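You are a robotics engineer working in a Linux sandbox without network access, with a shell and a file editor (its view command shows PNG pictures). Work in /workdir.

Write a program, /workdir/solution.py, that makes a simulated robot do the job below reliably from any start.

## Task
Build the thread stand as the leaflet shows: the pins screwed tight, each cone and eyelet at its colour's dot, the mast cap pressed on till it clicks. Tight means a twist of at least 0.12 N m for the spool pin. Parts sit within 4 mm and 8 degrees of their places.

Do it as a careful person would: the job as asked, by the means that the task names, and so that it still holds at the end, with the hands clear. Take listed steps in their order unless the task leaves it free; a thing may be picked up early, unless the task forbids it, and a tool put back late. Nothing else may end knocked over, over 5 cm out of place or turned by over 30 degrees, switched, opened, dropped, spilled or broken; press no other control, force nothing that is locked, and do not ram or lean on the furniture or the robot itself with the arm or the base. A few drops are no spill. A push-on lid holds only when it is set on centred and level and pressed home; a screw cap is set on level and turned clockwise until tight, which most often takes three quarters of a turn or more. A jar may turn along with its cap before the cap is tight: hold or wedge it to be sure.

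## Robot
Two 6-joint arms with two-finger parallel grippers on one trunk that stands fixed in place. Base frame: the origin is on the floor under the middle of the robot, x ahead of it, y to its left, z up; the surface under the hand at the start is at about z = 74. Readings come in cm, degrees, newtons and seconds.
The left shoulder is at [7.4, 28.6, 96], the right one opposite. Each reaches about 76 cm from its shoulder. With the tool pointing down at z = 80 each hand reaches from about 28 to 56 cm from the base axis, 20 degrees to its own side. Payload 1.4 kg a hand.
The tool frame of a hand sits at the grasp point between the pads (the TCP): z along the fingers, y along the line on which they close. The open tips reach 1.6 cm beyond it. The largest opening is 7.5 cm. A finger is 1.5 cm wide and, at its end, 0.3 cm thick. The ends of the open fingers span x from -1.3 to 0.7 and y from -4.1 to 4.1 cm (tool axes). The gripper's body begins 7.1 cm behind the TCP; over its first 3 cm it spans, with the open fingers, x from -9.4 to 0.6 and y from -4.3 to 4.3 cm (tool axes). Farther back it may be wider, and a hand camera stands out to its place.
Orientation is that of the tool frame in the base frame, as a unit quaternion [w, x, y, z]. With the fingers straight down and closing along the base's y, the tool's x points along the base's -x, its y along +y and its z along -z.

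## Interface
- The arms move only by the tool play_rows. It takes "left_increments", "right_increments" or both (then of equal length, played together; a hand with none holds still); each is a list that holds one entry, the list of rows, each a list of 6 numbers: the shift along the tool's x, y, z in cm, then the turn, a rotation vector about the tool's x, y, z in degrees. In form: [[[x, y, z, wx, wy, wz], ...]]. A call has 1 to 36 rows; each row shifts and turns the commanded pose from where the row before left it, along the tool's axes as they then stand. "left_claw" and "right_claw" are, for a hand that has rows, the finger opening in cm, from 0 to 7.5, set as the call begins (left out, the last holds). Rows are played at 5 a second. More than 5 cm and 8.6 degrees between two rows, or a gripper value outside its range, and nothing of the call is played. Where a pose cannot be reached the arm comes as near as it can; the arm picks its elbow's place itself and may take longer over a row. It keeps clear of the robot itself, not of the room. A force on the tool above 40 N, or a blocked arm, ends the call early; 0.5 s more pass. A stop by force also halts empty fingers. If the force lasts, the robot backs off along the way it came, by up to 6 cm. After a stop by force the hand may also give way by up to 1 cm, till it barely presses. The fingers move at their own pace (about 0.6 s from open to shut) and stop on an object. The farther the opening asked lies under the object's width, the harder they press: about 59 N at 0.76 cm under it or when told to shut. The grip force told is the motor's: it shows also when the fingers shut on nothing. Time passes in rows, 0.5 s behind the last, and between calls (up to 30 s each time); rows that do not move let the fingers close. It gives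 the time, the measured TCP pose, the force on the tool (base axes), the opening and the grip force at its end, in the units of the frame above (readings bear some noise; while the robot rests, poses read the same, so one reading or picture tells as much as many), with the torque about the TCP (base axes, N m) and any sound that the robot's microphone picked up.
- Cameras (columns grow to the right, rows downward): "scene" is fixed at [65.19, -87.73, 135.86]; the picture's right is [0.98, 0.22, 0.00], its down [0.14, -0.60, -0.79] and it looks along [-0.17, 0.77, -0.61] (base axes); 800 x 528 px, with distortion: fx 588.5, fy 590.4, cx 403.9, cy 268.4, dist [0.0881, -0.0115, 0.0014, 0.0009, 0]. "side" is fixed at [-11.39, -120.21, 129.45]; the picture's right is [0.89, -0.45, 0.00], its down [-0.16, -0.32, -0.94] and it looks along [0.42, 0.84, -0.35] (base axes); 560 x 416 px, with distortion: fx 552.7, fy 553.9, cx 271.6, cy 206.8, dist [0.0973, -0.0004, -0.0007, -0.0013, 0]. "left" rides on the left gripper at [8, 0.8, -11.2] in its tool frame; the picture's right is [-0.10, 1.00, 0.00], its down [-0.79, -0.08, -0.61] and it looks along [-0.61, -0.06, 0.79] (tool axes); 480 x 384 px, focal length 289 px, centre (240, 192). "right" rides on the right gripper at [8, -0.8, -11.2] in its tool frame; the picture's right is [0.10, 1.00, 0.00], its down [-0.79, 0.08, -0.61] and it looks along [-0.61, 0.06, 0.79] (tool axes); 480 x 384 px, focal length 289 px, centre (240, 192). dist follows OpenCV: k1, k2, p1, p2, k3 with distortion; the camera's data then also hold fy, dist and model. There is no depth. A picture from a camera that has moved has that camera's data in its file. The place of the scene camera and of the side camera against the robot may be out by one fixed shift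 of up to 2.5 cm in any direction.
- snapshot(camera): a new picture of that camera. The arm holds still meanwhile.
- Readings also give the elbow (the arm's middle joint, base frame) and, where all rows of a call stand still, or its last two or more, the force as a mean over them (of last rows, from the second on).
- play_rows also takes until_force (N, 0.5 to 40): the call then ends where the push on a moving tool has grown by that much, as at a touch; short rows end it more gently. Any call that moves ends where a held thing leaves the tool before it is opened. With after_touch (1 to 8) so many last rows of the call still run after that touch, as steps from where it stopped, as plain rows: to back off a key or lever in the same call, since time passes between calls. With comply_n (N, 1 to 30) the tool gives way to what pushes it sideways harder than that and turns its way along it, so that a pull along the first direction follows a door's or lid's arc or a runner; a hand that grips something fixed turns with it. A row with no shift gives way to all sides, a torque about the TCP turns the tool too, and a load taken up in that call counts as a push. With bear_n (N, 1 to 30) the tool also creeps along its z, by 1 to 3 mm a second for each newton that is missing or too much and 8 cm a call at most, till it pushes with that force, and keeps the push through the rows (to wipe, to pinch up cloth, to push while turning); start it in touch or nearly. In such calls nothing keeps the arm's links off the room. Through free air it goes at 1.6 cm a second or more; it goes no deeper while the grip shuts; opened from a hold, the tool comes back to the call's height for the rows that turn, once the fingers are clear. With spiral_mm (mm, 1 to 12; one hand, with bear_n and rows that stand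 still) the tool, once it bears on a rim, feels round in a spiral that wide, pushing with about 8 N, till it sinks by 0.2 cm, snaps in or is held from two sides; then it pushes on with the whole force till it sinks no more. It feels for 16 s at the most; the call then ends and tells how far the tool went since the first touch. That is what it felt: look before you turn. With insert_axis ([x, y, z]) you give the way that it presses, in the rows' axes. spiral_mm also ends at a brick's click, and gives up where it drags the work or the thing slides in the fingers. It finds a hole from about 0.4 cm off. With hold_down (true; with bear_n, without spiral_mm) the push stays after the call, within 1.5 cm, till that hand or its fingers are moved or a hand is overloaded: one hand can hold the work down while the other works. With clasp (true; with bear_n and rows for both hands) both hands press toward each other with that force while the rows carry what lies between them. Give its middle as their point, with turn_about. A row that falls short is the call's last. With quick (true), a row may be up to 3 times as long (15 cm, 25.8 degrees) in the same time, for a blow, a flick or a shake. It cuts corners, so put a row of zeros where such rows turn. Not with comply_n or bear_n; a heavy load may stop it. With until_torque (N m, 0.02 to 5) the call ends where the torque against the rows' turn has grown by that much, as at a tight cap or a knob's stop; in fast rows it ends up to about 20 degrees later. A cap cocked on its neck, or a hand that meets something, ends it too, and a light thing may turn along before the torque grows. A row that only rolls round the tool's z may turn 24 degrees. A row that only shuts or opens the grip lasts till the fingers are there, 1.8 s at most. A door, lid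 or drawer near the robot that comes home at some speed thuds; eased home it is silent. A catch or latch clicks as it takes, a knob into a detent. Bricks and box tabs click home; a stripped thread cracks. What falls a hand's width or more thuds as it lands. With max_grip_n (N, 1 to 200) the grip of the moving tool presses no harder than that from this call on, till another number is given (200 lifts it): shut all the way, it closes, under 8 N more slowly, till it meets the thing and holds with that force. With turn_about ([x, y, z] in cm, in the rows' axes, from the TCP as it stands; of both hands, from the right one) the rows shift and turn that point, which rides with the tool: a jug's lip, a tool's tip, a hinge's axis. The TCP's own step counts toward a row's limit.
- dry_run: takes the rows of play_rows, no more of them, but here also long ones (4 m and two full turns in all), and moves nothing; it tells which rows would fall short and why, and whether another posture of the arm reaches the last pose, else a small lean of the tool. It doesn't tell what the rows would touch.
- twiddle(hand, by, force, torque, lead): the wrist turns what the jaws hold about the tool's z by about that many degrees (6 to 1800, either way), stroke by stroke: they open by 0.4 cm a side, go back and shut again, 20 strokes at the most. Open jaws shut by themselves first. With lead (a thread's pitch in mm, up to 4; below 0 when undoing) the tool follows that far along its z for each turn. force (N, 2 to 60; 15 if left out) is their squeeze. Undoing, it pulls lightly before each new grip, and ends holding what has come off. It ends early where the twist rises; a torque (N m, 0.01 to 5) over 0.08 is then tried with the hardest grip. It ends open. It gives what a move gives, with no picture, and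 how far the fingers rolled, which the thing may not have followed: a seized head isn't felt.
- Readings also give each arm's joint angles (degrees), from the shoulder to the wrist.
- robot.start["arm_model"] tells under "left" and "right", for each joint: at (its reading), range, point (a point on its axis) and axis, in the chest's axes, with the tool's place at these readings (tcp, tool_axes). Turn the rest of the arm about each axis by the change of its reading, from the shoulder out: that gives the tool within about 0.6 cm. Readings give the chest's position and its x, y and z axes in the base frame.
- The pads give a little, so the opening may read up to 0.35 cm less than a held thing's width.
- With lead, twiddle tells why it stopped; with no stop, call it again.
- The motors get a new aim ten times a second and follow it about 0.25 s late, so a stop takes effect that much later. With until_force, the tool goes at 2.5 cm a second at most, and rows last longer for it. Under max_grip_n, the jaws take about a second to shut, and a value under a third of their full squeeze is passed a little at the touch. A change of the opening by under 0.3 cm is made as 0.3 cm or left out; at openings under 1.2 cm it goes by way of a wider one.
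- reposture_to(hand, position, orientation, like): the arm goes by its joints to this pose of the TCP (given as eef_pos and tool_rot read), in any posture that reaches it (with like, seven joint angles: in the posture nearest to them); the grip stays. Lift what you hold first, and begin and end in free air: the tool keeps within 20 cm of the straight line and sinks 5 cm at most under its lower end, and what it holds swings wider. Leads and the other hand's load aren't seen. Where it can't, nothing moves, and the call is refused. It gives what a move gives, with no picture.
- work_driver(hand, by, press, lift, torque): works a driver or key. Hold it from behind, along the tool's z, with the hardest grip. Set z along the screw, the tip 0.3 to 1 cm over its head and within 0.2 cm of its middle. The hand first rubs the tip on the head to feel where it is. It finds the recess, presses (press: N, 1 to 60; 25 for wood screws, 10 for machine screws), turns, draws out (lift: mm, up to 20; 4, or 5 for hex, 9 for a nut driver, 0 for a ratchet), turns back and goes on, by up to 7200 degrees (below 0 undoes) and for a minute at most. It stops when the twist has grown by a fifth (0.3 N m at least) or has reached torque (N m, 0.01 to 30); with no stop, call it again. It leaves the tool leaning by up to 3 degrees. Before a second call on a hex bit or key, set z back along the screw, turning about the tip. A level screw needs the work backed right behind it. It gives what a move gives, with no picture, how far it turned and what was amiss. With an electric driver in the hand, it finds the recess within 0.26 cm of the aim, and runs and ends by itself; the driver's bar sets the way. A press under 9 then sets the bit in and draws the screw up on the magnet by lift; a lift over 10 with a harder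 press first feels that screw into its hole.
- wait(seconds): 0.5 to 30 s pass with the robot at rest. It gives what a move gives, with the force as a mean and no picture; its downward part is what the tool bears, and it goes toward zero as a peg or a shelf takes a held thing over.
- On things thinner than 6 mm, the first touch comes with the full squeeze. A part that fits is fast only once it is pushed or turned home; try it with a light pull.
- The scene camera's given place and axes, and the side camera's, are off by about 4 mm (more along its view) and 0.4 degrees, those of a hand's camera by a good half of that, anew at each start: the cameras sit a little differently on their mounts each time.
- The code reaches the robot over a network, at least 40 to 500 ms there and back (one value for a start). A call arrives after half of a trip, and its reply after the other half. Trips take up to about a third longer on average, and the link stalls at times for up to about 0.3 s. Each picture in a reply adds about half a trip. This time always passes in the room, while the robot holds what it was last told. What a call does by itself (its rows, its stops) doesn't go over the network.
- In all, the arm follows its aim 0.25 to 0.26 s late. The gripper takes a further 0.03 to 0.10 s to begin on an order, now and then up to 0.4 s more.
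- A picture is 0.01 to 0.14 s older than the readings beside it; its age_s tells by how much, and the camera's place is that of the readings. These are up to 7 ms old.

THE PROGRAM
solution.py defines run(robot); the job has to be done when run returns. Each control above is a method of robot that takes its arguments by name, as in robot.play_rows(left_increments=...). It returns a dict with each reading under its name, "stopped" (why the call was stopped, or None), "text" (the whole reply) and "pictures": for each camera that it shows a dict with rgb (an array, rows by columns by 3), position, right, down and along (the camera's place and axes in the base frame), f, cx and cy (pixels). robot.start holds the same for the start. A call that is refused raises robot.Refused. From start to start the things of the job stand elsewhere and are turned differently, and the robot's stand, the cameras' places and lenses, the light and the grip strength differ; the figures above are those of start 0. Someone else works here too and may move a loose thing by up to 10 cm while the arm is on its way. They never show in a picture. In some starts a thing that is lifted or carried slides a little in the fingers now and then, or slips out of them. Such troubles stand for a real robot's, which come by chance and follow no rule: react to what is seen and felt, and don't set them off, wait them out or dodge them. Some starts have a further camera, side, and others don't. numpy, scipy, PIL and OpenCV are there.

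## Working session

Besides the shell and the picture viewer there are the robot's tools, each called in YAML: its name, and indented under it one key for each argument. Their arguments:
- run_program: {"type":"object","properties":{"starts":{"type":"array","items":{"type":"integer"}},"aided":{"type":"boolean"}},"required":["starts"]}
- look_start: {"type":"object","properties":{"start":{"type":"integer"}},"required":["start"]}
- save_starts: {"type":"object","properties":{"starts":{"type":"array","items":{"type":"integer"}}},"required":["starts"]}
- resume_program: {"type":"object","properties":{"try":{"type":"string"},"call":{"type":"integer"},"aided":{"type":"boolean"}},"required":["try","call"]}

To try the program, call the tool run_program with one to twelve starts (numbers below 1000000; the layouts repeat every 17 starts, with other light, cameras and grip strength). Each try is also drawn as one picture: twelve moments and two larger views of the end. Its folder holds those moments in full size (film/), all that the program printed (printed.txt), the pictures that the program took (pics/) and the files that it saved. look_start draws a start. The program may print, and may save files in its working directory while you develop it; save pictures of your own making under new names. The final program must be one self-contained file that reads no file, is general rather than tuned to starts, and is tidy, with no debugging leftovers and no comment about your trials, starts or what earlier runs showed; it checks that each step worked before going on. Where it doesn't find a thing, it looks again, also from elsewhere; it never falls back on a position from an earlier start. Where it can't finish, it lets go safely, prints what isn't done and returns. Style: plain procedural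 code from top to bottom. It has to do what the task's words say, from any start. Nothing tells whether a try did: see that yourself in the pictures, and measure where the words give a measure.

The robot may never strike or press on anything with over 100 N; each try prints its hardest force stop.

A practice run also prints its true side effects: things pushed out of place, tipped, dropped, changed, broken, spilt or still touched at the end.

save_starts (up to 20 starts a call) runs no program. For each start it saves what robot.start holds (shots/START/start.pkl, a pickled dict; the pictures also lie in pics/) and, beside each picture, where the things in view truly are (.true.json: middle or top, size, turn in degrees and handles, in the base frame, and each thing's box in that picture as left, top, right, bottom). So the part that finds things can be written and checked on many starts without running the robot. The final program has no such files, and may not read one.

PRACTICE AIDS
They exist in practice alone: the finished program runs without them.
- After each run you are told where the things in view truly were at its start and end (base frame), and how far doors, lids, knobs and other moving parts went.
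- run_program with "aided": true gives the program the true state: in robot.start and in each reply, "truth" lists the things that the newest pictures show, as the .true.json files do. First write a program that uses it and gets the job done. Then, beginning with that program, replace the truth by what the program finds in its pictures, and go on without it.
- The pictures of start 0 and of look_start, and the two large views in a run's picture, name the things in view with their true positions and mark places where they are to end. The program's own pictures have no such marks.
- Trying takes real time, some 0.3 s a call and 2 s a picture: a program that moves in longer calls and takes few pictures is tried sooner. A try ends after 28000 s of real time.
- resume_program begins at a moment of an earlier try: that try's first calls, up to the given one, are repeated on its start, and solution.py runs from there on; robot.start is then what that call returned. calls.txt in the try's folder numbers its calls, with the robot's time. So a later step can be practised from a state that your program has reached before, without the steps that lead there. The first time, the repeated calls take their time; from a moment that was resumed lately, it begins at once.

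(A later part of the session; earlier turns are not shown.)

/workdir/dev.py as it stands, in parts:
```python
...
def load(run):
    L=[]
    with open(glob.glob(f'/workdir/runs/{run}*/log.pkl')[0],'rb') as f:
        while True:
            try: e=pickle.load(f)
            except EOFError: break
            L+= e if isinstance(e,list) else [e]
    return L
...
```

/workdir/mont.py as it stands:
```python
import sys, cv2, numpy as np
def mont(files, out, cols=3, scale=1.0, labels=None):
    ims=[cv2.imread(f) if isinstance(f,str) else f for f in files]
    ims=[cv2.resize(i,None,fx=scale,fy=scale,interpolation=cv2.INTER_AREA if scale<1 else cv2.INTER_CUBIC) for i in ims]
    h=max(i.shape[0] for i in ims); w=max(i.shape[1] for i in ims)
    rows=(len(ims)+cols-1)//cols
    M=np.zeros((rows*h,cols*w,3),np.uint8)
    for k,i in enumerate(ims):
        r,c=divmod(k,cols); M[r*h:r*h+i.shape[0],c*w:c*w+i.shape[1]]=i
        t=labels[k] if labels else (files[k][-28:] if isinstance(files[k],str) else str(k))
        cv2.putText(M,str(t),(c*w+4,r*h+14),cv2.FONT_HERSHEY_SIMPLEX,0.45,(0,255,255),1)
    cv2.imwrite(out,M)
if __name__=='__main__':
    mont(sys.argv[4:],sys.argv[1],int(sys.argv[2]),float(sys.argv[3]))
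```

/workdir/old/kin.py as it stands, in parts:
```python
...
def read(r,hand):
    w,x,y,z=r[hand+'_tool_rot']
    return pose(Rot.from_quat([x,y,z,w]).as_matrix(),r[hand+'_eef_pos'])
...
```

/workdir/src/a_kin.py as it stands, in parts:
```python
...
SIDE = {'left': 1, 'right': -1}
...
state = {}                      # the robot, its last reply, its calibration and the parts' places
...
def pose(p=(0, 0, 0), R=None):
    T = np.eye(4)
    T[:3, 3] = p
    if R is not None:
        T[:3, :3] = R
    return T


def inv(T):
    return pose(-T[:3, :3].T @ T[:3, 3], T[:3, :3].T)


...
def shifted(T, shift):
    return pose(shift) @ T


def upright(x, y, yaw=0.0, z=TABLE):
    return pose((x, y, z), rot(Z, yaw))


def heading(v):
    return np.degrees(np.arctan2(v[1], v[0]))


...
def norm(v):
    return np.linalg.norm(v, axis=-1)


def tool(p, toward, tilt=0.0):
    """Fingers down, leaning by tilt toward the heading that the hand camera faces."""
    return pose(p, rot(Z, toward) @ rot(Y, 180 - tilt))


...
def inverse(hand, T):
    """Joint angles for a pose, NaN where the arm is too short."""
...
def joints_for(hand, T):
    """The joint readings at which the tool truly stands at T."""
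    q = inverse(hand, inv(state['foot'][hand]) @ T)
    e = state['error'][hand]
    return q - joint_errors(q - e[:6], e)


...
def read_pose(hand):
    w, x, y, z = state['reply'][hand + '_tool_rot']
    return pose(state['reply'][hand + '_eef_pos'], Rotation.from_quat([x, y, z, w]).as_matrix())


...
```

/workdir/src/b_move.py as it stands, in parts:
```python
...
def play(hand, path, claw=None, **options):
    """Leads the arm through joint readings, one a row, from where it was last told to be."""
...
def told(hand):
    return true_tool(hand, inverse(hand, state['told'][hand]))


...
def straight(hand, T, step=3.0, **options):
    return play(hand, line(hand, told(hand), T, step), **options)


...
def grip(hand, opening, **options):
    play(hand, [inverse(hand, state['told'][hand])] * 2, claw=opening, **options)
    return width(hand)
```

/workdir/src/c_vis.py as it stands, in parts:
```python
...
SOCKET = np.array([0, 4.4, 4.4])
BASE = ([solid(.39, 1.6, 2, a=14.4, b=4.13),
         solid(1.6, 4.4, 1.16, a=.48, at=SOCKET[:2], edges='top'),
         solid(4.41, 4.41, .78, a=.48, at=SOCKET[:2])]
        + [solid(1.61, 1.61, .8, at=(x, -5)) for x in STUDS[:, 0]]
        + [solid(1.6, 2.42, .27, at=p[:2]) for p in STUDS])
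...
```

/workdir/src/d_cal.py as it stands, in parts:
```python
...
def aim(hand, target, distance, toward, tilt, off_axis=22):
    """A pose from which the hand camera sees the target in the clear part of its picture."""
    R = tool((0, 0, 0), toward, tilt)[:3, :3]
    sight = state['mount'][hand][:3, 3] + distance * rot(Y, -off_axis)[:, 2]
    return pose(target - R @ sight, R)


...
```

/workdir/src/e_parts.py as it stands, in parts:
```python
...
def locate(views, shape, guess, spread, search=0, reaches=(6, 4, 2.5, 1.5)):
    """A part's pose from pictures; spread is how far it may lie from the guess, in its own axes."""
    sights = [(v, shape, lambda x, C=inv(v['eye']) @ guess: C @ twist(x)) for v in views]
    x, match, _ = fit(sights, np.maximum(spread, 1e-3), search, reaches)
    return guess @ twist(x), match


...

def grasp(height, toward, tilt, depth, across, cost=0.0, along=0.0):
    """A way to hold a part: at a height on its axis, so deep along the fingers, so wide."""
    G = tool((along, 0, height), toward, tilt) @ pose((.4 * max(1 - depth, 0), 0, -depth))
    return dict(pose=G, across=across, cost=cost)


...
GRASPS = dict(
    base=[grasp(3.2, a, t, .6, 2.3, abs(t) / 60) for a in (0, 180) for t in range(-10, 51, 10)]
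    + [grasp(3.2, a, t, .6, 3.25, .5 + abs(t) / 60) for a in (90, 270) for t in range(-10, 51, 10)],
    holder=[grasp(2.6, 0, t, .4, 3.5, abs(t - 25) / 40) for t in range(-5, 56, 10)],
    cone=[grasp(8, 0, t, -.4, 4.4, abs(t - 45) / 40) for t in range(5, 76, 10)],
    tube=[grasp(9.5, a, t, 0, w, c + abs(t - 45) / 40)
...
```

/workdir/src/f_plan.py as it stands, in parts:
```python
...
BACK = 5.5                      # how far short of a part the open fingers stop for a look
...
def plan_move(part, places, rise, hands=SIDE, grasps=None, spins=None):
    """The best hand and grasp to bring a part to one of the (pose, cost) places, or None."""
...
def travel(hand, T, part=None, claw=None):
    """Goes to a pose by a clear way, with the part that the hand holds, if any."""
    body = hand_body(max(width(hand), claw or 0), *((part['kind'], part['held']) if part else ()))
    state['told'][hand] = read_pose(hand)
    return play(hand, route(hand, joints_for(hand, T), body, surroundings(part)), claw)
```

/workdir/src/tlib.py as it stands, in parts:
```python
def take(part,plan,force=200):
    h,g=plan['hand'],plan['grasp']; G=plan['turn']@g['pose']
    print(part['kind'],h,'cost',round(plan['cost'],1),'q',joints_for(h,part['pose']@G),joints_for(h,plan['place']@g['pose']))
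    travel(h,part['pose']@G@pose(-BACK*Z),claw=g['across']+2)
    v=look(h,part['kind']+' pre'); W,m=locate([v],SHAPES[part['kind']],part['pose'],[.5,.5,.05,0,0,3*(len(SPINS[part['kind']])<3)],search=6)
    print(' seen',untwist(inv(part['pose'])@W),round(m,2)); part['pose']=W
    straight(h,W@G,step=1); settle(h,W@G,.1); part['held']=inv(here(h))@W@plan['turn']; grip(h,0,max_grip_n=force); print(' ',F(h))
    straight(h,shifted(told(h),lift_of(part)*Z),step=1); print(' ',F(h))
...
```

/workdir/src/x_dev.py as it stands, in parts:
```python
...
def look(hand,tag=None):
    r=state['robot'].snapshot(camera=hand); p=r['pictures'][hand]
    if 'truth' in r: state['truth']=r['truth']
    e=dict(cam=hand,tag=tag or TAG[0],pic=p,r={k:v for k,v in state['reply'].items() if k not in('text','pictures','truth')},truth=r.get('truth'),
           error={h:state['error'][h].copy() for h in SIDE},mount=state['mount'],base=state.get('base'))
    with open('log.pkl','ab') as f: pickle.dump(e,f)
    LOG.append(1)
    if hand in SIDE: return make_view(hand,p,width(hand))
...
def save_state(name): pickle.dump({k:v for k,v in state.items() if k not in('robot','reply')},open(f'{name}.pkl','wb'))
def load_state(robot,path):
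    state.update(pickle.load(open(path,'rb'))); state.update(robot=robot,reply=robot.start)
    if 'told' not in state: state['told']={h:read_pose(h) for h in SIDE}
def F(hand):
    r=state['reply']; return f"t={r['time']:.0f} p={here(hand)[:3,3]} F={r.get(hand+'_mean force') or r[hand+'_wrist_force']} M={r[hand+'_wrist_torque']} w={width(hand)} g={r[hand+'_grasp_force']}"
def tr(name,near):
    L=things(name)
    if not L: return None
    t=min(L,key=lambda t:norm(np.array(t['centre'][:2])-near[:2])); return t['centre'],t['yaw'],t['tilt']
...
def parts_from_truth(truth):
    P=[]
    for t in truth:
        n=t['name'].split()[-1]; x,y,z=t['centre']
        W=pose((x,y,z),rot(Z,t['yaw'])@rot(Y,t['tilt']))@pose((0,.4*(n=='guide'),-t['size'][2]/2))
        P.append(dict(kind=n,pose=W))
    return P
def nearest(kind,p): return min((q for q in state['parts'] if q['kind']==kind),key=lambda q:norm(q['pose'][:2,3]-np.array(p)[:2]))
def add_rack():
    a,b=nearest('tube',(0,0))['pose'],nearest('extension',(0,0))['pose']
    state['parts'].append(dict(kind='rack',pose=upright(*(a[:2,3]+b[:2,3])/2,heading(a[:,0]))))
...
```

```bash
cd /workdir && cat src/x_dev.py src/tlib.py src/t9.py; cat mk.sh; cat showlog.py
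```

```text
import pickle, time, os
np.set_printoptions(precision=2,suppress=True,linewidth=170)
LOG=[]; TAG=['']
_command=command
def command(name,**kw):
    r=_command(name,**kw)
    if 'truth' in r: state['truth']=r['truth']
    for k in r:
        if 'out of reach' in k or 'short' in k: print('  !!',k,r[k])
    if r['stopped'] or r.get('sound'): print('  stopped:',r['stopped'],'sound',r.get('sound'))
    return r
def look(hand,tag=None):
    r=state['robot'].snapshot(camera=hand); p=r['pictures'][hand]
    if 'truth' in r: state['truth']=r['truth']
    e=dict(cam=hand,tag=tag or TAG[0],pic=p,r={k:v for k,v in state['reply'].items() if k not in('text','pictures','truth')},truth=r.get('truth'),
           error={h:state['error'][h].copy() for h in SIDE},mount=state['mount'],base=state.get('base'))
    with open('log.pkl','ab') as f: pickle.dump(e,f)
    LOG.append(1)
    if hand in SIDE: return make_view(hand,p,width(hand))
def things(name,truth=None): return [t for t in (truth or state['truth']) if t['name']==name]
def brief(hand,r=None):
    r=r or state['reply']
    return f"true={here(hand)[:3,3]} "+' '.join(f"{k.replace(hand+'_','')}={v}" for k,v in r.items() if k not in('text','pictures','truth') and v is not None and not k.startswith(('chest','right' if hand=='left' else 'left')) and 'elbow' not in k and 'joint' not in k and 'tool_rot' not in k and 'eef' not in k)
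def all_truth():
    robot=state['robot']; return robot.start['truth']
def save_state(name): pickle.dump({k:v for k,v in state.items() if k not in('robot','reply')},open(f'{name}.pkl','wb'))
def load_state(robot,path):
    state.update(pickle.load(open(path,'rb'))); state.update(robot=robot,reply=robot.start)
    if 'told' not in state: state['told']={h:read_pose(h) for h in SIDE}
def F(hand):
    r=state['reply']; return f"t={r['time']:.0f} p={here(hand)[:3,3]} F={r.get(hand+'_mean force') or r[hand+'_wrist_force']} M={r[hand+'_wrist_torque']} w={width(hand)} g={r[hand+'_grasp_force']}"
def tr(name,near):
    L=things(name)
    if not L: return None
    t=min(L,key=lambda t:norm(np.array(t['centre'][:2])-near[:2])); return t['centre'],t['yaw'],t['tilt']
def extra():
    r=state['reply']; return {k:v for k,v in r.items() if not k.startswith(('left_','right_','chest','text','pictures','truth','time')) and v is not None}
def parts_from_truth(truth):
    P=[]
    for t in truth:
        n=t['name'].split()[-1]; x,y,z=t['centre']
        W=pose((x,y,z),rot(Z,t['yaw'])@rot(Y,t['tilt']))@pose((0,.4*(n=='guide'),-t['size'][2]/2))
        P.append(dict(kind=n,pose=W))
    return P
def nearest(kind,p): return min((q for q in state['parts'] if q['kind']==kind),key=lambda q:norm(q['pose'][:2,3]-np.array(p)[:2]))
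def add_rack():
    a,b=nearest('tube',(0,0))['pose'],nearest('extension',(0,0))['pose']
    state['parts'].append(dict(kind='rack',pose=upright(*(a[:2,3]+b[:2,3])/2,heading(a[:,0]))))
def sound(): return {k:v for k,v in extra().items() if 'allow' not in k}
def take(part,plan,force=200):
    h,g=plan['hand'],plan['grasp']; G=plan['turn']@g['pose']
    print(part['kind'],h,'cost',round(plan['cost'],1),'q',joints_for(h,part['pose']@G),joints_for(h,plan['place']@g['pose']))
    travel(h,part['pose']@G@pose(-BACK*Z),claw=g['across']+2)
    v=look(h,part['kind']+' pre'); W,m=locate([v],SHAPES[part['kind']],part['pose'],[.5,.5,.05,0,0,3*(len(SPINS[part['kind']])<3)],search=6)
    print(' seen',untwist(inv(part['pose'])@W),round(m,2)); part['pose']=W
    straight(h,W@G,step=1); settle(h,W@G,.1); part['held']=inv(here(h))@W@plan['turn']; grip(h,0,max_grip_n=force); print(' ',F(h))
    straight(h,shifted(told(h),lift_of(part)*Z),step=1); print(' ',F(h))
def inhand(h,part):
    v=look(h,part['kind']+' held'); T=true_tool(h,v['q']); C=inv(v['eye'])@T
    x,m,_=fit([(v,SHAPES[part['kind']],lambda x:C@twist(x)@part['held'])],[.2,.1,.2,.5,2,.5],search=4)
    print(' held',x,round(m,2)); part['held']=twist(x)@part['held']; return v
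def put(part,plan,rise,levels,target,**kw):
    h=plan['hand']; P=plan['place']
    travel(h,shifted(P,rise*Z)@inv(part['held']),part); settle(h,shifted(P,rise*Z)@inv(part['held'])); v=inhand(h,part)
    W=target['pose']; shape=SHAPES[target['kind']]+posed(SHAPES[part['kind']],inv(W)@here(h)@part['held'],False)
    W2,m=locate([v],shape,W,[.2,.2,.15,.4,.4,.5],search=4); print(' target',untwist(inv(W)@W2),round(m,2))
    P=shifted(P,(W2@inv(W)@P)[:3,3]-P[:3,3])
    T=P@inv(part['held']); settle(h,shifted(T,rise*Z))
    for z in levels:
        straight(h,shifted(T,z*Z),step=.4,**kw); print('  ',z,(here(h)@part['held'])[:3,3]-P[:3,3],F(h).split(']',1)[1],sound())
    look(h,'down'); straight(h,T); grip(h,plan['grasp']['across']+1.2); part['pose']=P
    straight(h,told(h)@pose(-BACK*Z),step=1); look(h,'after')
def run(robot):
    load_state(robot,'/workdir/runs/006_start15/cal.pkl'); state['told']={k:read_pose(k) for k in SIDE}
    state['parts']=parts_from_truth(state['truth0']); add_rack(); state['parts'].append(dict(kind='cap',pose=upright(29.9,-21.5)))
    b=nearest('base',(0,0)); b['pose']=state['base']
    plan=plan_move(b,[(upright(43.5,-2.5,-65),0)],2,['right']); h='right'
    take(b,plan); look(h,'lifted'); play(h,[inverse(h,state['told'][h])]*4); print(F(h),tr('thread stand base',np.zeros(2)))
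    T=plan['place']@inv(b['held']); straight(h,shifted(T,2.5*Z),step=1); look(h,'moved'); print(F(h),tr('thread stand base',np.zeros(2)))
    straight(h,T,step=.5); print(F(h)); grip(h,4.5); straight(h,told(h)@pose(-BACK*Z)); b['pose']=plan['place']
    travel(h,aim(h,b['pose'][:3,3],32,20,15),claw=0); v=look(h,'base'); B,m=locate([v],BASE,b['pose'],[1,1,.05,0,0,2],search=15)
    print(B[:2,3],heading(B[:,0]),m,tr('thread stand base',np.zeros(2))); b['pose']=B; state['base']=B
    p=nearest('tube',(0,0)); M=B@pose((0,4.4,1.6)); plan=plan_move(p,[(M,0)],4,['right'])
    take(p,plan); put(p,plan,4,[1.8,0,-.3],b,until_force=6); print(tr('mast tube',M[:3,3]))
    E=nearest('extension',(0,0)); plan=plan_move(E,[(shifted(M,10.1*Z),0)],3.6,['right'])
    take(E,plan); put(E,plan,3.6,[1.4,0,-.3],p,until_force=6); print(tr('mast extension',M[:3,3]))
    p=nearest('guide',(0,0)); plan=plan_move(p,[(shifted(M,20.5*Z),0)],3.4,['right'])
    take(p,plan); put(p,plan,3.4,[1.6,1,.5,0,-.4],E,until_force=6); t=tr('thread guide',M[:3,3]); print(t)
    p=nearest('cap',(0,0)); plan=plan_move(p,[(shifted(M,21.9*Z),0)],2,['right'])
    take(p,plan); put(p,plan,2,[.9,.5,.2,0,-.3,-.6,-1,-1.5,-2,-2.5],E); print(tr('thread stand base',M[:3,3]),tr('mast extension',M[:3,3]),tr('thread guide',M[:3,3]))
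    save_state('s'); print([t for t in state['truth'] if 'cap' in t['name']])
#!/bin/bash
cat /workdir/src/[a-w]_*.py /workdir/src/x_dev.py "$@" > /workdir/solution.py; python3 -m py_compile /workdir/solution.py
from dev import *
def show(run,idx=None,cols=3,scale=1.3,out='/workdir/v/a.png',crop=None):
    L=load(run); idx=range(len(L)) if idx is None else [i for i in idx if i<len(L)]
    ims=[(255*(L[i]['pic']['rgb'][:,:,::-1]/255.)**.8).astype(np.uint8) for i in idx]
    if crop: ims=[i[crop[1]:crop[3],crop[0]:crop[2]] if i.shape[1]==480 else cv2.resize(i,(crop[2]-crop[0],crop[3]-crop[1])) for i in ims]
    mont(ims,out,cols,scale,[f"{i} {L[i]['tag']}" for i in idx])
if __name__=='__main__':
    a=sys.argv
    show(a[1],eval(a[2]) if len(a)>2 else None,int(a[3]) if len(a)>3 else 3,float(a[4]) if len(a)>4 else 1.3,crop=eval(a[5]) if len(a)>5 else None)
```

```bash
cd /workdir && ls runs/015_start15 runs/015_start15/film; cat runs/015_start15/printed.txt | cut -c1-400; python3 showlog.py 015; cat dev.py
```

```text
runs/015_start15:
calls.txt
film
film.png
log.pkl
pics
printed.txt
solution.py

runs/015_start15/film:
00_54s.png
01_64s.png
02_70s.png
03_77s.png
04_85s.png
05_91s.png
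06_101s.png
07_108s.png
08_115s.png
09_125s.png
10_132s.png
11_138s.png
base right cost 1.4 q [35.18 65.81 47.88 57.95  4.93 36.15] [35.93 52.79 73.21 43.85  0.83 10.89]
 seen [ 0.09  0.03 -0.01 -0.    0.   -0.1 ] 0.84
  t=70 p=[47.14 -0.01 77.92] F=[0.75, 0.61, -0.02] M=[0.01, -0.01, 0.02] w=0.0 g=41.6
  t=71 p=[47.08 -0.09 80.19] F=[9.1, 7.0, -0.9] M=[-0.05, 0.03, 0.01] w=0.0 g=41.3
t=73 p=[47.05 -0.13 80.18] F=[4.39, 2.96, -0.34] M=[0.0, 0.01, 0.01] w=0.0 g=41.6 ([47.2, 0.0, 76.2], -91.0, 0)
t=75 p=[43.32 -2.61 80.48] F=[7.4, 7.0, -1.0] M=[-0.01, 0.03, -0.04] w=0.0 g=41.7 ([47.2, 0.0, 76.2], -91.0, 0)
t=77 p=[43.41 -2.62 78.13] F=[-5.5, -4.8, 1.9] M=[-0.04, 0.01, -0.04] w=0.0 g=41.1
[44.36 -1.65] -64.77628028096323 0.049241554 ([47.2, 0.0, 76.2], -91.0, 0)
tube right cost 4.0 q [ -2.59  -8.63 150.82   5.57  14.51  22.16] [36.78 38.01 87.82 19.32  5.72  9.9 ]
 seen [ 0.04  0.09  0.01 -0.   -0.    0.09] 0.69
  t=89 p=[ 32.99 -33.91  84.07] F=[0.27, -0.25, 0.34] M=[0.02, 0.02, -0.02] w=2.32 g=53.6
  t=91 p=[ 32.89 -33.83  87.97] F=[-3.5, -1.7, -2.4] M=[-0.01, -0.07, 0.07] w=2.32 g=53.7
 held [ 0.    0.07 -0.04  0.02 -0.72 -0.04] 0.87
 target [ 0.02 -0.   -0.   -0.    0.   -0.01] 0.02
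   1.8 [-0.01  0.1   2.06]  F=[-0.7, 0.0, 0.9] M=[-0.05, 0.02, -0.01] w=2.32 g=54.1 {}
   0 [-0.02  0.14  0.21]  F=[-2.0, -1.4, 0.8] M=[-0.03, 0.0, 0.04] w=2.32 g=54.3 {}
   -0.3 [0.02 0.12 0.01]  F=[-0.7, 0.0, 1.4] M=[-0.07, 0.01, 0.0] w=2.32 g=54.1 {}
([48.2, 0.3, 81.9], -65.0, 0)
extension right cost 4.2 q [-19.33  -9.41 157.87  -3.31   5.45   7.79] [36.65 33.33 76.43 35.38  5.65  9.79]
 seen [ 0.2   0.02 -0.   -0.   -0.   -0.23] 0.79
  t=119 p=[ 29.9  -39.67  82.12] F=[-0.5, 0.7, -0.57] M=[-0.01, -0.01, -0.08] w=2.3 g=53.7
  t=120 p=[ 29.81 -39.65  86.06] F=[3.4, -1.6, -2.0] M=[-0.01, -0.06, 0.03] w=2.3 g=53.6
 held [ 0.06  0.06  0.01  0.02  0.41 -0.02] 0.92
 target [-0.07  0.02  0.01 -0.02 -0.03 -0.  ] 0.9
  stopped: stopped in row 6 (right hand): the force on the tool changed by as much as was asked; the commanded pose now lies on the row's line, as far along as the tool got sound None
   1.4 [0.09 0.04 2.15]  F=[0.7, 1.0, -2.0] M=[0.02, -0.06, 0.0] w=2.3 g=53.3 {'stopped': "stopped in row 6 (right hand): the force on the tool changed by as much as was asked; the commanded pose now lies on the row's line, as far along as the tool got", 'stopped in row 6 (right hand)': "the force on the tool changed by as much as was asked; the commanded pose now lies on the row's line, as far al
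  stopped: stopped in row 2 (right hand): the force on the tool changed by as much as was asked; the commanded pose now lies on the row's line, as far along as the tool got sound None
   0 [0.08 0.02 2.1 ]  F=[-2.8, -1.1, -1.6] M=[-0.01, -0.01, 0.0] w=2.3 g=53.9 {'stopped': "stopped in row 2 (right hand): the force on the tool changed by as much as was asked; the commanded pose now lies on the row's line, as far along as the tool got", 'stopped in row 2 (right hand)': "the force on the tool changed by as much as was asked; the commanded pose now lies on the row's line, as far a
  stopped: stopped in row 2 (right hand): the force on the tool changed by as much as was asked; the commanded pose now lies on the row's line, as far along as the tool got sound None
   -0.3 [0.04 0.01 2.03]  F=[1.4, 1.8, -0.1] M=[-0.02, -0.03, -0.01] w=2.3 g=53.7 {'stopped': "stopped in row 2 (right hand): the force on the tool changed by as much as was asked; the commanded pose now lies on the row's line, as far along as the tool got", 'stopped in row 2 (right hand)': "the force on the tool changed by as much as was asked; the commanded pose now lies on the row's line, as fa
([48.2, 0.3, 92.0], -64.0, 0)
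Traceback (most recent call last):
  File "solution.py", line 880, in run
    take(p,plan); put(p,plan,3.4,[1.6,1,.5,0,-.4],E,until_force=6); t=tr('thread guide',M[:3,3]); print(t)
    ~~~~^^^^^^^^
  File "solution.py", line 843, in take
    h,g=plan['hand'],plan['grasp']; G=plan['turn']@g['pose']
        ~~~~^^^^^^^^
TypeError: 'NoneType' object is not subscriptable
import sys,pickle,glob
for f in sorted(glob.glob('/workdir/src/[a-w]_*.py')): exec(compile(open(f).read(),f,'exec'))
np.set_printoptions(precision=2,suppress=True,linewidth=160)
from mont import mont
from scipy.spatial import cKDTree
def load(run):
    L=[]
    with open(glob.glob(f'/workdir/runs/{run}*/log.pkl')[0],'rb') as f:
        while True:
            try: e=pickle.load(f)
            except EOFError: break
            L+= e if isinstance(e,list) else [e]
    return L
def setup(e):
    state.update(reply=e['r'],mount=e['mount'],error={},foot={})
    for h in SIDE: set_error(h,e['error'][h])
def view_of(e,keep=False):
    if not keep: setup(e)
    return make_view(e['cam'],e['pic'],e['r'][e['cam']+'_width'])
def draw(view,items,s=3,crop=None,gamma=0.7,gap=4.):
    im=(255*(view['rgb'][:,:,::-1]/255.)**gamma).astype(np.uint8); im=cv2.resize(im,None,fx=s,fy=s,interpolation=cv2.INTER_CUBIC)
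    for k,(shape,C) in enumerate(items):
        P,uv,n,K=marks(view,shape,C,gap=gap)
        for u in uv: cv2.circle(im,tuple(np.round((u+.5)*s*16-8).astype(int)),int(5+3*s),[(255,0,255),(0,255,0),(255,255,0)][k%3],-1,cv2.LINE_AA,4)
    if crop: im=im[int(crop[1]*s):int(crop[3]*s),int(crop[0]*s):int(crop[2]*s)]
    return im
def around(view,C,p=(0,0,0),w=60,h=None):
    u=pixel(view,apply(C,p)); h=h or w; u=np.clip(u,[w,h],[480-w,384-h]); return (u[0]-w,u[1]-h,u[0]+w,u[1]+h)
def shapefit(fn,g0,views,reaches=(4,3,2,1.5),gs=0.3,ps=(1,1,1,3,3,3)):
    """views: list of (view,C). returns params and refined C's"""
    g0=np.array(g0,float); ng=len(g0); x=np.r_[g0,np.zeros(6*len(views))]
    F=(lambda g,p:fn(g,p)) if fn.__code__.co_argcount==2 else (lambda g,p:fn(g))
    for reach in reaches:
        E=[]
        for j,(pic,C) in enumerate(views):
            P,uv,n,K=marks(pic,F(x[:ng],pic),C@twist(x[ng+6*j:][:6]),gap=2.)
            d,st=find_edges(pic,uv,n,reach); ok=st>0.03; E.append(((uv+d[:,None]*n)[ok],n[ok],np.minimum(st[ok]/.12,1),K[ok]))
        def one(g,d,j):
            pic,C=views[j]; p=dict(pic); p['mask']=np.zeros_like(pic['mask'])
            P,uv,n,K=marks(p,F(g,p),C@twist(d),gap=.7); e,ne,w,Ke=E[j]
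            i=cKDTree(np.c_[uv,K*100]).query(np.c_[e,Ke*100])[1]; m=n[i]*np.sign((n[i]*ne).sum(1))[:,None]
            return ((e-uv[i])*m).sum(1)
        for it in range(3):
            H=np.diag(1/np.r_[np.ones(ng)*gs,np.tile(ps,len(views))]**2); b=-H@(x-np.r_[g0,np.zeros(6*len(views))]); rs=[]
            for j in range(len(views)):
                idx=np.r_[np.arange(ng),ng+6*j+np.arange(6)]; y=x[idx]; r=one(y[:ng],y[ng:],j); J=[]
                for k in range(len(y)):
                    h=.02 if k<ng+3 else .1; y2=y.copy(); y2[k]+=h; J.append(np.clip((one(y2[:ng],y2[ng:],j)-r)/h,-60,60))
                J=np.array(J).T; w=E[j][2]/(1+(r/(reach/4))**2)
                H[np.ix_(idx,idx)]+=J.T@(J*w[:,None]); b[idx]-=J.T@(w*r); rs.append(np.median(abs(r)))
            x=x+np.linalg.solve(H,b)
    print('g',x[:ng],'med res',np.array(rs))
    return x[:ng],[C@twist(x[ng+6*j:][:6]) for j,(p,C) in enumerate(views)]
```

View /workdir/v/a.png

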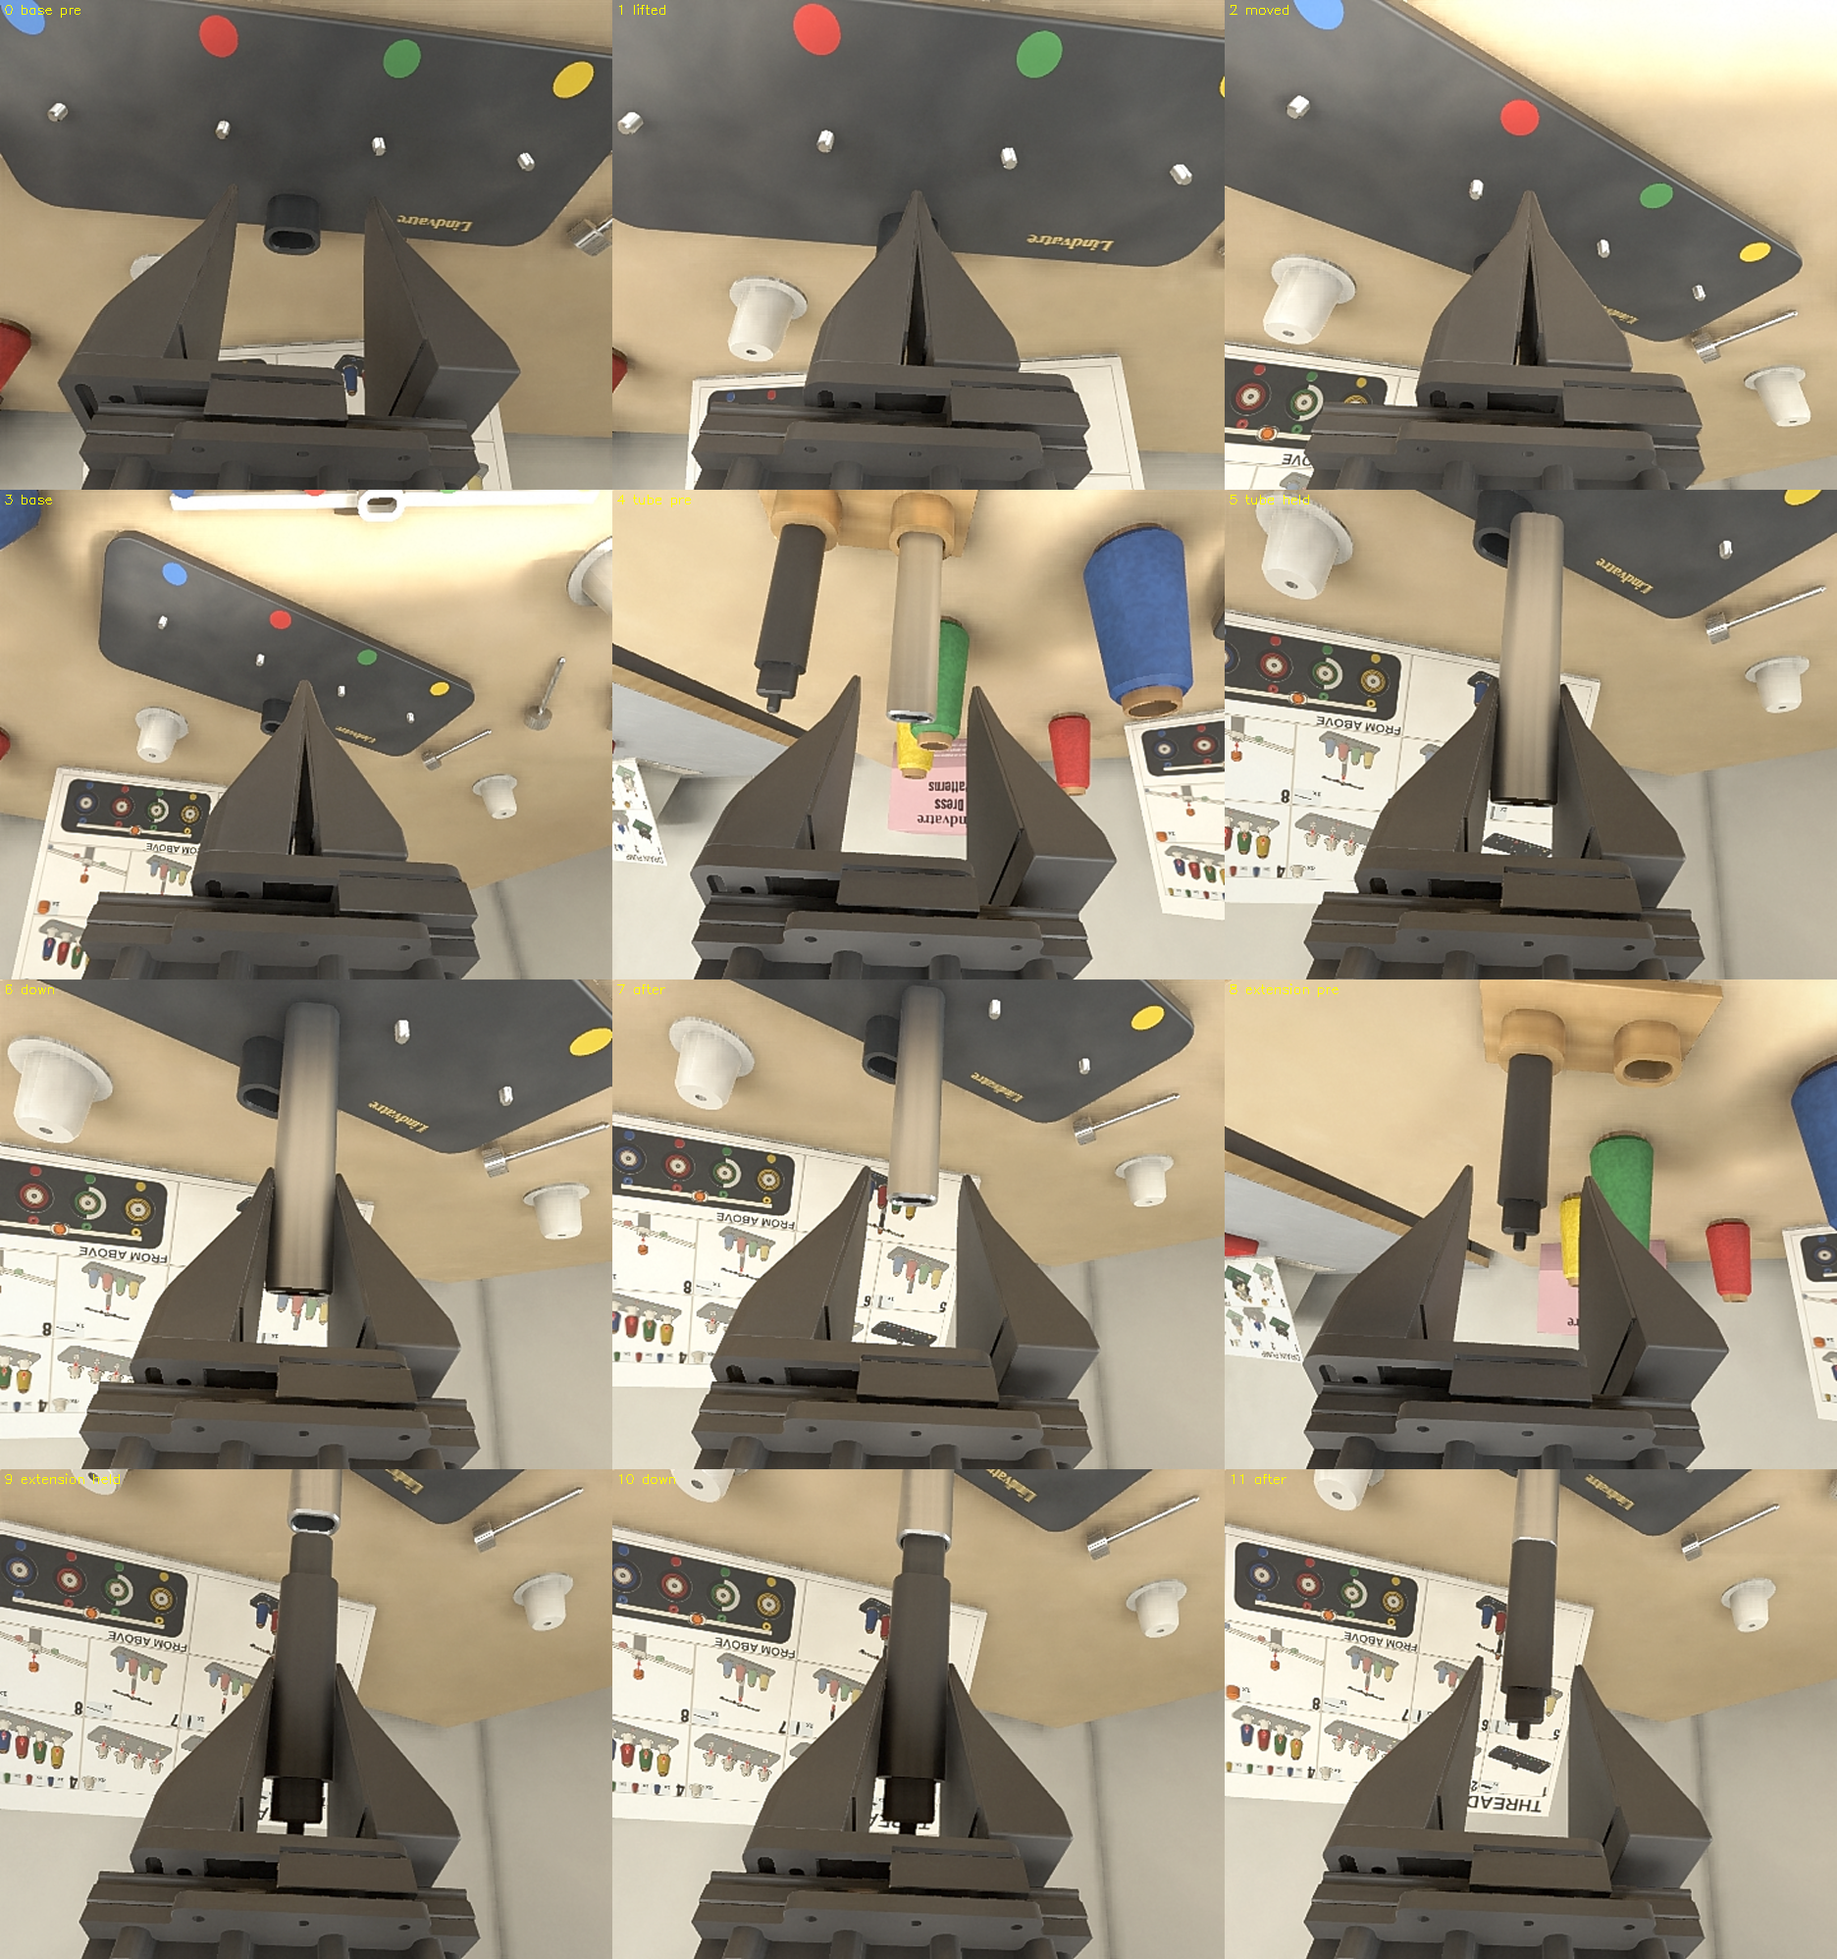

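```bash
cd /workdir && python3 - <<'E'
import re
p='src/e_parts.py'; s=open(p).read()
s=s.replace("""def grasp(height, toward, tilt, depth, across, cost=0.0, along=0.0):""","""def grasp(height, toward, tilt, depth, across, cost=0.0, at=(0, 0)):""")
s=s.replace("G = tool((along, 0, height), toward, tilt)","G = tool((*at, height), toward, tilt)")
s=s.replace("grasp(3.2, a, t, .6, 2.3, abs(t) / 60)","grasp(3.2, a, t, .6, 2.3, abs(t) / 60, SOCKET[:2])").replace("grasp(3.2, a, t, .6, 3.25, .5 + abs(t) / 60)","grasp(3.2, a, t, .6, 3.25, .5 + abs(t) / 60, SOCKET[:2])")
open(p,'w').write(s)
E
cat > src/t10.py <<'E'
def run(robot):
    load_state(robot,'/workdir/runs/006_start15/cal.pkl'); state['told']={k:read_pose(k) for k in SIDE}
    state['parts']=parts_from_truth(state['truth0']); add_rack(); state['parts'].append(dict(kind='cap',pose=upright(29.9,-21.5)))
    b=nearest('base',(0,0)); b['pose']=state['base']
    plan=plan_move(b,[(upright(41.5,-2.5,-88),0)],2,['right']); h='right'
    take(b,plan); look(h,'lifted'); play(h,[inverse(h,state['told'][h])]*4); print(F(h),tr('thread stand base',np.zeros(2)))
    T=plan['place']@inv(b['held']); straight(h,shifted(T,2.5*Z),step=1); look(h,'moved'); print(F(h),tr('thread stand base',np.zeros(2)))
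    straight(h,T,step=.5); print(F(h)); grip(h,4.5); straight(h,told(h)@pose(-BACK*Z)); b['pose']=plan['place']
    travel(h,aim(h,b['pose'][:3,3],32,20,15),claw=0); v=look(h,'base'); B,m=locate([v],BASE,b['pose'],[1,1,.05,0,0,2],search=15)
    print(B[:2,3],heading(B[:,0]),m,tr('thread stand base',np.zeros(2))); b['pose']=B; state['base']=B
    save_state('s')
E
sed -i 's/print(.  stopped:.,r\[.stopped.\],.sound.,r.get(.sound.))/print("  stopped:",(r["stopped"] or "")[:90],"sound",r.get("sound"))/' src/x_dev.py
sed -i "s/^def sound().*/def sound(): return {k:str(v)[:80] for k,v in extra().items() if 'allow' not in k and 'stopped' not in k}/" src/x_dev.py
./mk.sh src/tlib.py src/t10.py; python3 - <<'E'
import json
for t in json.load(open('/workdir/shots/15/pics/000_scene.true.json')) if False else []: print(t)
E
ls shots/15 shots/15/pics
```

```text
shots/15:
pics
start.pkl

shots/15/pics:
000_left.json
000_left.png
000_left.true.json
000_right.json
000_right.png
000_right.true.json
000_scene.json
000_scene.png
000_scene.true.json
000_side.json
000_side.png
000_side.true.json
```

resume_program:
  try: "006_start15"
  call: 36
  aided: true

```text
start 15: the program ran to its end; ended at 82 s after 17 calls; force stops 0; side effects: none; picture: runs/016_start15/film.png
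truly, at the start (base frame, cm): thread stand base middle [47.2, 0.0, 76.2], turned -91.0 degrees; cone holder middle [61.5, -10.2, 76.2], turned -152.0 degrees; thread cone middle [57.4, -45.2, 79.5], turned 27.0 degrees; cone holder middle [28.7, 16.1, 76.2], turned 18.0 degrees; thread cone middle [45.6, -37.9, 79.5], turned -11.0 degrees; cone holder middle [42.3, 48.1, 76.2], turned 10.0 degrees; thread cone middle [72.4, -28.5, 79.5], turned 56.0 degrees; cone holder middle [54.6, 32.9, 76.2], turned 2.0 degrees; thread cone middle [41.5, -23.0, 79.5], turned 24.0 degrees; mast tube middle [33.2, -34.0, 81.0], turned -119.0 degrees; mast extension middle [30.2, -39.6, 81.1], turned -119.0 degrees; thread guide middle [31.7, -1.7, 74.7], turned -63.0 degrees; spool pin middle [49.5, 21.3, 74.7], turned 157.0 degrees; spool pin middle [38.9, 22.5, 74.7], turned -146.0 degrees; spool pin middle [29.5, 22.9, 78.0], turned -109.0 degrees; spool pin middle [37.4, 31.0, 74.7], turned 50.0 degrees
truly, at the end (base frame, cm): thread stand base middle [43.4, -2.3, 76.2], turned -88.0 degrees; cone holder middle [61.5, -10.2, 76.2], turned -152.0 degrees; thread cone middle [57.4, -45.2, 79.5], turned 27.0 degrees; cone holder middle [28.7, 16.1, 76.2], turned 18.0 degrees; thread cone middle [45.6, -37.9, 79.5], turned -11.0 degrees; cone holder middle [42.3, 48.1, 76.2], turned 10.0 degrees; thread cone middle [72.4, -28.5, 79.5], turned 56.0 degrees; cone holder middle [54.6, 32.9, 76.2], turned 2.0 degrees; thread cone middle [41.5, -23.0, 79.5], turned 24.0 degrees; mast tube middle [33.2, -34.0, 81.0], turned -119.0 degrees; mast extension middle [30.2, -39.6, 81.1], turned -119.0 degrees; thread guide middle [31.4, -1.7, 74.7], turned -66.0 degrees; spool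 pin middle [49.5, 21.3, 74.7], turned 157.0 degrees; spool pin middle [38.9, 22.5, 74.7], turned -146.0 degrees; spool pin middle [29.5, 22.9, 78.0], turned -109.0 degrees; spool pin middle [37.4, 31.0, 74.7], turned 50.0 degrees
base right cost 1.6 q [34.34 66.03 48.15 49.05 10.58 34.15] [35.94 49.54 80.06 33.29 10.08 32.51]
 seen [ 0.08  0.09  0.02  0.    0.   -0.21] 0.85
  t=70 p=[51.49 -0.25 77.82] F=[0.69, 1.29, -0.04] M=[-0.46, 0.25, -0.12] w=3.29 g=54.2
  t=71 p=[51.3  -0.19 78.95] F=[-1.2, 0.4, -16.4] M=[0.13, -0.31, -0.01] w=3.29 g=53.9
t=73 p=[51.3  -0.19 78.98] F=[1.38, 1.15, -16.62] M=[0.08, -0.3, 0.01] w=3.29 g=54.0 ([47.0, 0.0, 76.6], -91.0, 5)
t=75 p=[47.   -2.35 79.87] F=[11.5, 7.9, -11.4] M=[-0.67, -0.14, -0.13] w=3.29 g=54.2 ([43.3, -2.4, 77.1], -90.0, 11)
t=77 p=[47.22 -2.23 77.93] F=[6.3, 3.6, -4.5] M=[-0.95, 0.25, -0.14] w=3.31 g=53.9
[43.47 -2.25] -88.21749594301322 0.9530917 ([43.4, -2.3, 76.2], -88.0, 0)
```

```bash
cd /workdir && cat > f4.py <<'E'
from dev import *
state.update(pickle.load(open('runs/016_start15/s.pkl','rb')))
def nearest(kind,p): return min((q for q in state['parts'] if q['kind']==kind),key=lambda q:norm(q['pose'][:2,3]-np.array(p)[:2]))
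B=state['base']; M=B@pose((0,4.4,1.6)); p=nearest('guide',(0,0)); print(M[:3,3])
for hand in SIDE:
  for g in GRASPS['guide']:
    T=p['pose']@g['pose']; U=shifted(M,20.5*Z)@g['pose']
    print(hand[0],joints_for(hand,T).round(0),joints_for(hand,U).round(0),joints_for(hand,shifted(U,3.4*Z)).round(0),round(T[2,1],3))
E
python3 f4.py; cat lay.py
```

```text
[47.86 -2.12 75.61]
l [-52.  64.  61.  65.   0.  12.] [nan nan nan nan nan nan] [nan nan nan nan nan nan] 0.0
l [-52.  58.  71.  56.   1.  13.] [nan nan nan nan nan nan] [nan nan nan nan nan nan] 0.0
l [-52.  52.  80.  47.   2.  13.] [nan nan nan nan nan nan] [nan nan nan nan nan nan] 0.0
l [-51.  48.  88.  39.   3.  13.] [nan nan nan nan nan nan] [nan nan nan nan nan nan] 0.0
l [-51.  44.  96.  30.   4.  14.] [nan nan nan nan nan nan] [nan nan nan nan nan nan] 0.0
l [-50.  40. 103.  22.   5.  14.] [nan nan nan nan nan nan] [nan nan nan nan nan nan] 0.0
l [-50.  37. 109.  14.   6.  14.] [nan nan nan nan nan nan] [nan nan nan nan nan nan] 0.0
l [-49.  34. 116.   5.   8.  14.] [nan nan nan nan nan nan] [nan nan nan nan nan nan] 0.0
l [-49.  32. 121.  -4.   9.  14.] [nan nan nan nan nan nan] [nan nan nan nan nan nan] 0.0
l [-48.  31. 127. -13.  10.  14.] [-31.  50.  35.  73.  30.  53.] [nan nan nan nan nan nan] 0.0
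l [-48.  30. 132. -22.  12.  13.] [-30.  44.  48.  64.  35.  53.] [-30.  50.  29.  77.  35.  53.] 0.0
l [-47.  30. 137. -32.  13.  13.] [-29.  40.  57.  56.  39.  52.] [-29.  42.  44.  65.  39.  52.] 0.0
l [ -48.   33.  121.   16.    5. -163.] [nan nan nan nan nan nan] [nan nan nan nan nan nan] 0.0
l [ -49.   34.  115.   24.    3. -164.] [nan nan nan nan nan nan] [nan nan nan nan nan nan] 0.0
l [ -49.   37.  109.   33.    2. -164.] [nan nan nan nan nan nan] [nan nan nan nan nan nan] 0.0
l [ -50.   40.  102.   42.    1. -165.] [nan nan nan nan nan nan] [nan nan nan nan nan nan] 0.0
l [ -50.   44.   95.   50.   -0. -165.] [nan nan nan nan nan nan] [nan nan nan nan nan nan] 0.0
l [ -51.   48.   88.   59.   -1. -166.] [nan nan nan nan nan nan] [nan nan nan nan nan nan] 0.0
l [ -51.   52.   80.   67.   -2. -167.] [nan nan nan nan nan nan] [nan nan nan nan nan nan] 0.0
l [ -52.   57.   71.   76.   -3. -167.] [nan nan nan nan nan nan] [nan nan nan nan nan nan] 0.0
l [ -52.   63.   60.   85.   -4. -168.] [nan nan nan nan nan nan] [nan nan nan nan nan nan] 0.0
l [ -52.   71.   48.   96.   -4. -169.] [nan nan nan nan nan nan] [nan nan nan nan nan nan] 0.0
l [ -53.   82.   27.  110.   -5. -170.] [nan nan nan nan nan nan] [nan nan nan nan nan nan] 0.0
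l [nan nan nan nan nan nan] [nan nan nan nan nan nan] [nan nan nan nan nan nan] 0.0
r [ 37.  39. 110.  30. -11. 100.] [ 26.  50.  35.  91. -10. 114.] [nan nan nan nan nan nan] 0.0
r [ 39.  38. 109.  32.  -6. 102.] [nan nan nan nan nan nan] [nan nan nan nan nan nan] 0.0
r [ 41.  38. 107.  35.  -1. 104.] [nan nan nan nan nan nan] [nan nan nan nan nan nan] 0.0
r [ 43.  39. 105.  37.   4. 107.] [nan nan nan nan nan nan] [nan nan nan nan nan nan] 0.0
r [ 46.  40. 103.  41.   8. 109.] [nan nan nan nan nan nan] [nan nan nan nan nan nan] 0.0
r [ 48.  41. 100.  44.  13. 112.] [nan nan nan nan nan nan] [nan nan nan nan nan nan] 0.0
r [ 50.  43.  97.  48.  17. 114.] [nan nan nan nan nan nan] [nan nan nan nan nan nan] 0.0
r [ 52.  45.  94.  52.  21. 117.] [nan nan nan nan nan nan] [nan nan nan nan nan nan] 0.0
r [ 54.  47.  90.  57.  25. 120.] [nan nan nan nan nan nan] [nan nan nan nan nan nan] 0.0
r [ 56.  50.  86.  62.  29. 124.] [nan nan nan nan nan nan] [nan nan nan nan nan nan] 0.0
r [ 58.  54.  81.  68.  32. 127.] [nan nan nan nan nan nan] [nan nan nan nan nan nan] 0.0
r [ 59.  58.  76.  74.  36. 131.] [nan nan nan nan nan nan] [nan nan nan nan nan nan] 0.0
r [ 57.  48.  90.  46.   7. -60.] [nan nan nan nan nan nan] [nan nan nan nan nan nan] 0.0
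r [ 55.  46.  94.  42.   3. -62.] [nan nan nan nan nan nan] [nan nan nan nan nan nan] 0.0
r [ 53.  43.  97.  39.  -1. -64.] [nan nan nan nan nan nan] [nan nan nan nan nan nan] 0.0
r [ 51.  41. 100.  36.  -6. -65.] [nan nan nan nan nan nan] [nan nan nan nan nan nan] 0.0
r [ 49.  39. 103.  33. -11. -67.] [nan nan nan nan nan nan] [nan nan nan nan nan nan] 0.0
r [ 47.  38. 105.  31. -15. -69.] [nan nan nan nan nan nan] [nan nan nan nan nan nan] 0.0
r [ 45.  37. 107.  29. -20. -71.] [nan nan nan nan nan nan] [nan nan nan nan nan nan] 0.0
r [ 43.  37. 109.  27. -25. -73.] [nan nan nan nan nan nan] [nan nan nan nan nan nan] 0.0
r [ 40.  36. 110.  25. -30. -75.] [ 28.  51.  32.  83. -28. -60.] [nan nan nan nan nan nan] 0.0
r [ 38.  37. 111.  24. -36. -76.] [ 27.  45.  43.  75. -32. -60.] [nan nan nan nan nan nan] 0.0
r [ 36.  37. 112.  23. -41. -78.] [ 25.  41.  52.  68. -37. -60.] [ 25.  45.  36.  80. -37. -61.] 0.0
r [ 34.  38. 113.  22. -46. -81.] [ 23.  38.  58.  63. -42. -60.] [ 23.  41.  46.  72. -42. -60.] 0.0
from dev import *
import json
def layout(s):
    S={}
    for cam in ('scene','side','left','right'):
        try: t=json.load(open(f'/workdir/shots/{s}/pics/000_{cam}.true.json'))['things']
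        except: continue
        for x in t: S[(x['name'],tuple(x['centre']))]=x
    return list(S.values())
def foot(t):
    c=np.array(t['centre'][:2]); u=rot(Z,t['yaw'])[:2,0]; n=t['name']
    if n=='spool pin' and t['tilt']>50: return np.array([np.r_[c+u*k,r] for k,r in((-3.3,1.3),(-1,.4),(1.5,.4),(3.7,.4))])
    if n=='thread guide': return np.array([np.r_[c+u*k,1.2] for k in np.linspace(-12,12,13)])
    return np.array([np.r_[c,{'spool pin':1.1,'cone holder':2.8,'thread cone':2.8}.get(n,3.5)]])
if __name__=='__main__':
  import itertools
  ims=[]
  for s in range(17):
    T=layout(s); b=[t for t in T if 'base' in t['name']][0]; O=[t for t in T if t is not b]
    Fp=[foot(t) for t in O]; res={}
    for x,y,dy in itertools.product(np.arange(38,68,1.),np.arange(-16,12.,1.5),range(-60,61,10)):
        yaw=(90 if b['yaw']>0 else -90)+dy; B=upright(x,y,yaw); S=apply(B,STUDS)[:,:2]; l=norm(S-[6,30]); r=norm(S-[6,-30]); m=norm(apply(B,SOCKET)[:2]-[6,-30])
        d=np.minimum(l,r).max(),l.max(),r.max(),m
        cost=max(d[0]-48,0)/4+max(d[1]-60,0)/4+max(d[2]-58,0)/3+max(d[3]-50,0)/4+abs(dy)/200+.001*(60-x)
        R=B[:2,:2]; hit=tuple(t['name'][-6:] for t,f in zip(O,Fp) if (norm(np.maximum(abs((f[:,:2]-[x,y])@R)-[14.4,4.13],0))-2-f[:,2]).min()<1.5)
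        k=len(hit)
        if k not in res or cost<res[k][0]: res[k]=(round(cost,1),x,y,yaw,np.round(d).astype(int).tolist(),hit)
    print(s,b['centre'][:2],b['yaw'],' | '.join(str(res[k]).replace('np.float64','') for k in (0,1) if k in res))
    im=np.full((420,240,3),255,np.uint8); px=lambda p:(int((p[0]-15)*3.4),int((58-p[1])*3.4))
    for t,f in zip(O,Fp):
        for p in f: cv2.circle(im,px(p),max(1,int(p[2]*3.4)),{'s':(0,0,200),'c':(150,150,150),'m':(0,0,0)}.get(t['name'][0],(0,150,0)),-1)
    for B,c in((upright(*b['centre'][:2],b['yaw']),(0,0,0)),(upright(*res[0][1:4]),(255,0,0))):
        cv2.polylines(im,[np.array([px(p) for p in apply(B,rectangle(-16.4,16.4,-6.1,6.1,0))])],True,c); cv2.circle(im,px(apply(B,SOCKET)),3,c)
    cv2.rectangle(im,(0,0),(239,419),(0,0,0)); ims.append(im)
  mont(ims,'v/a.png',6)
```

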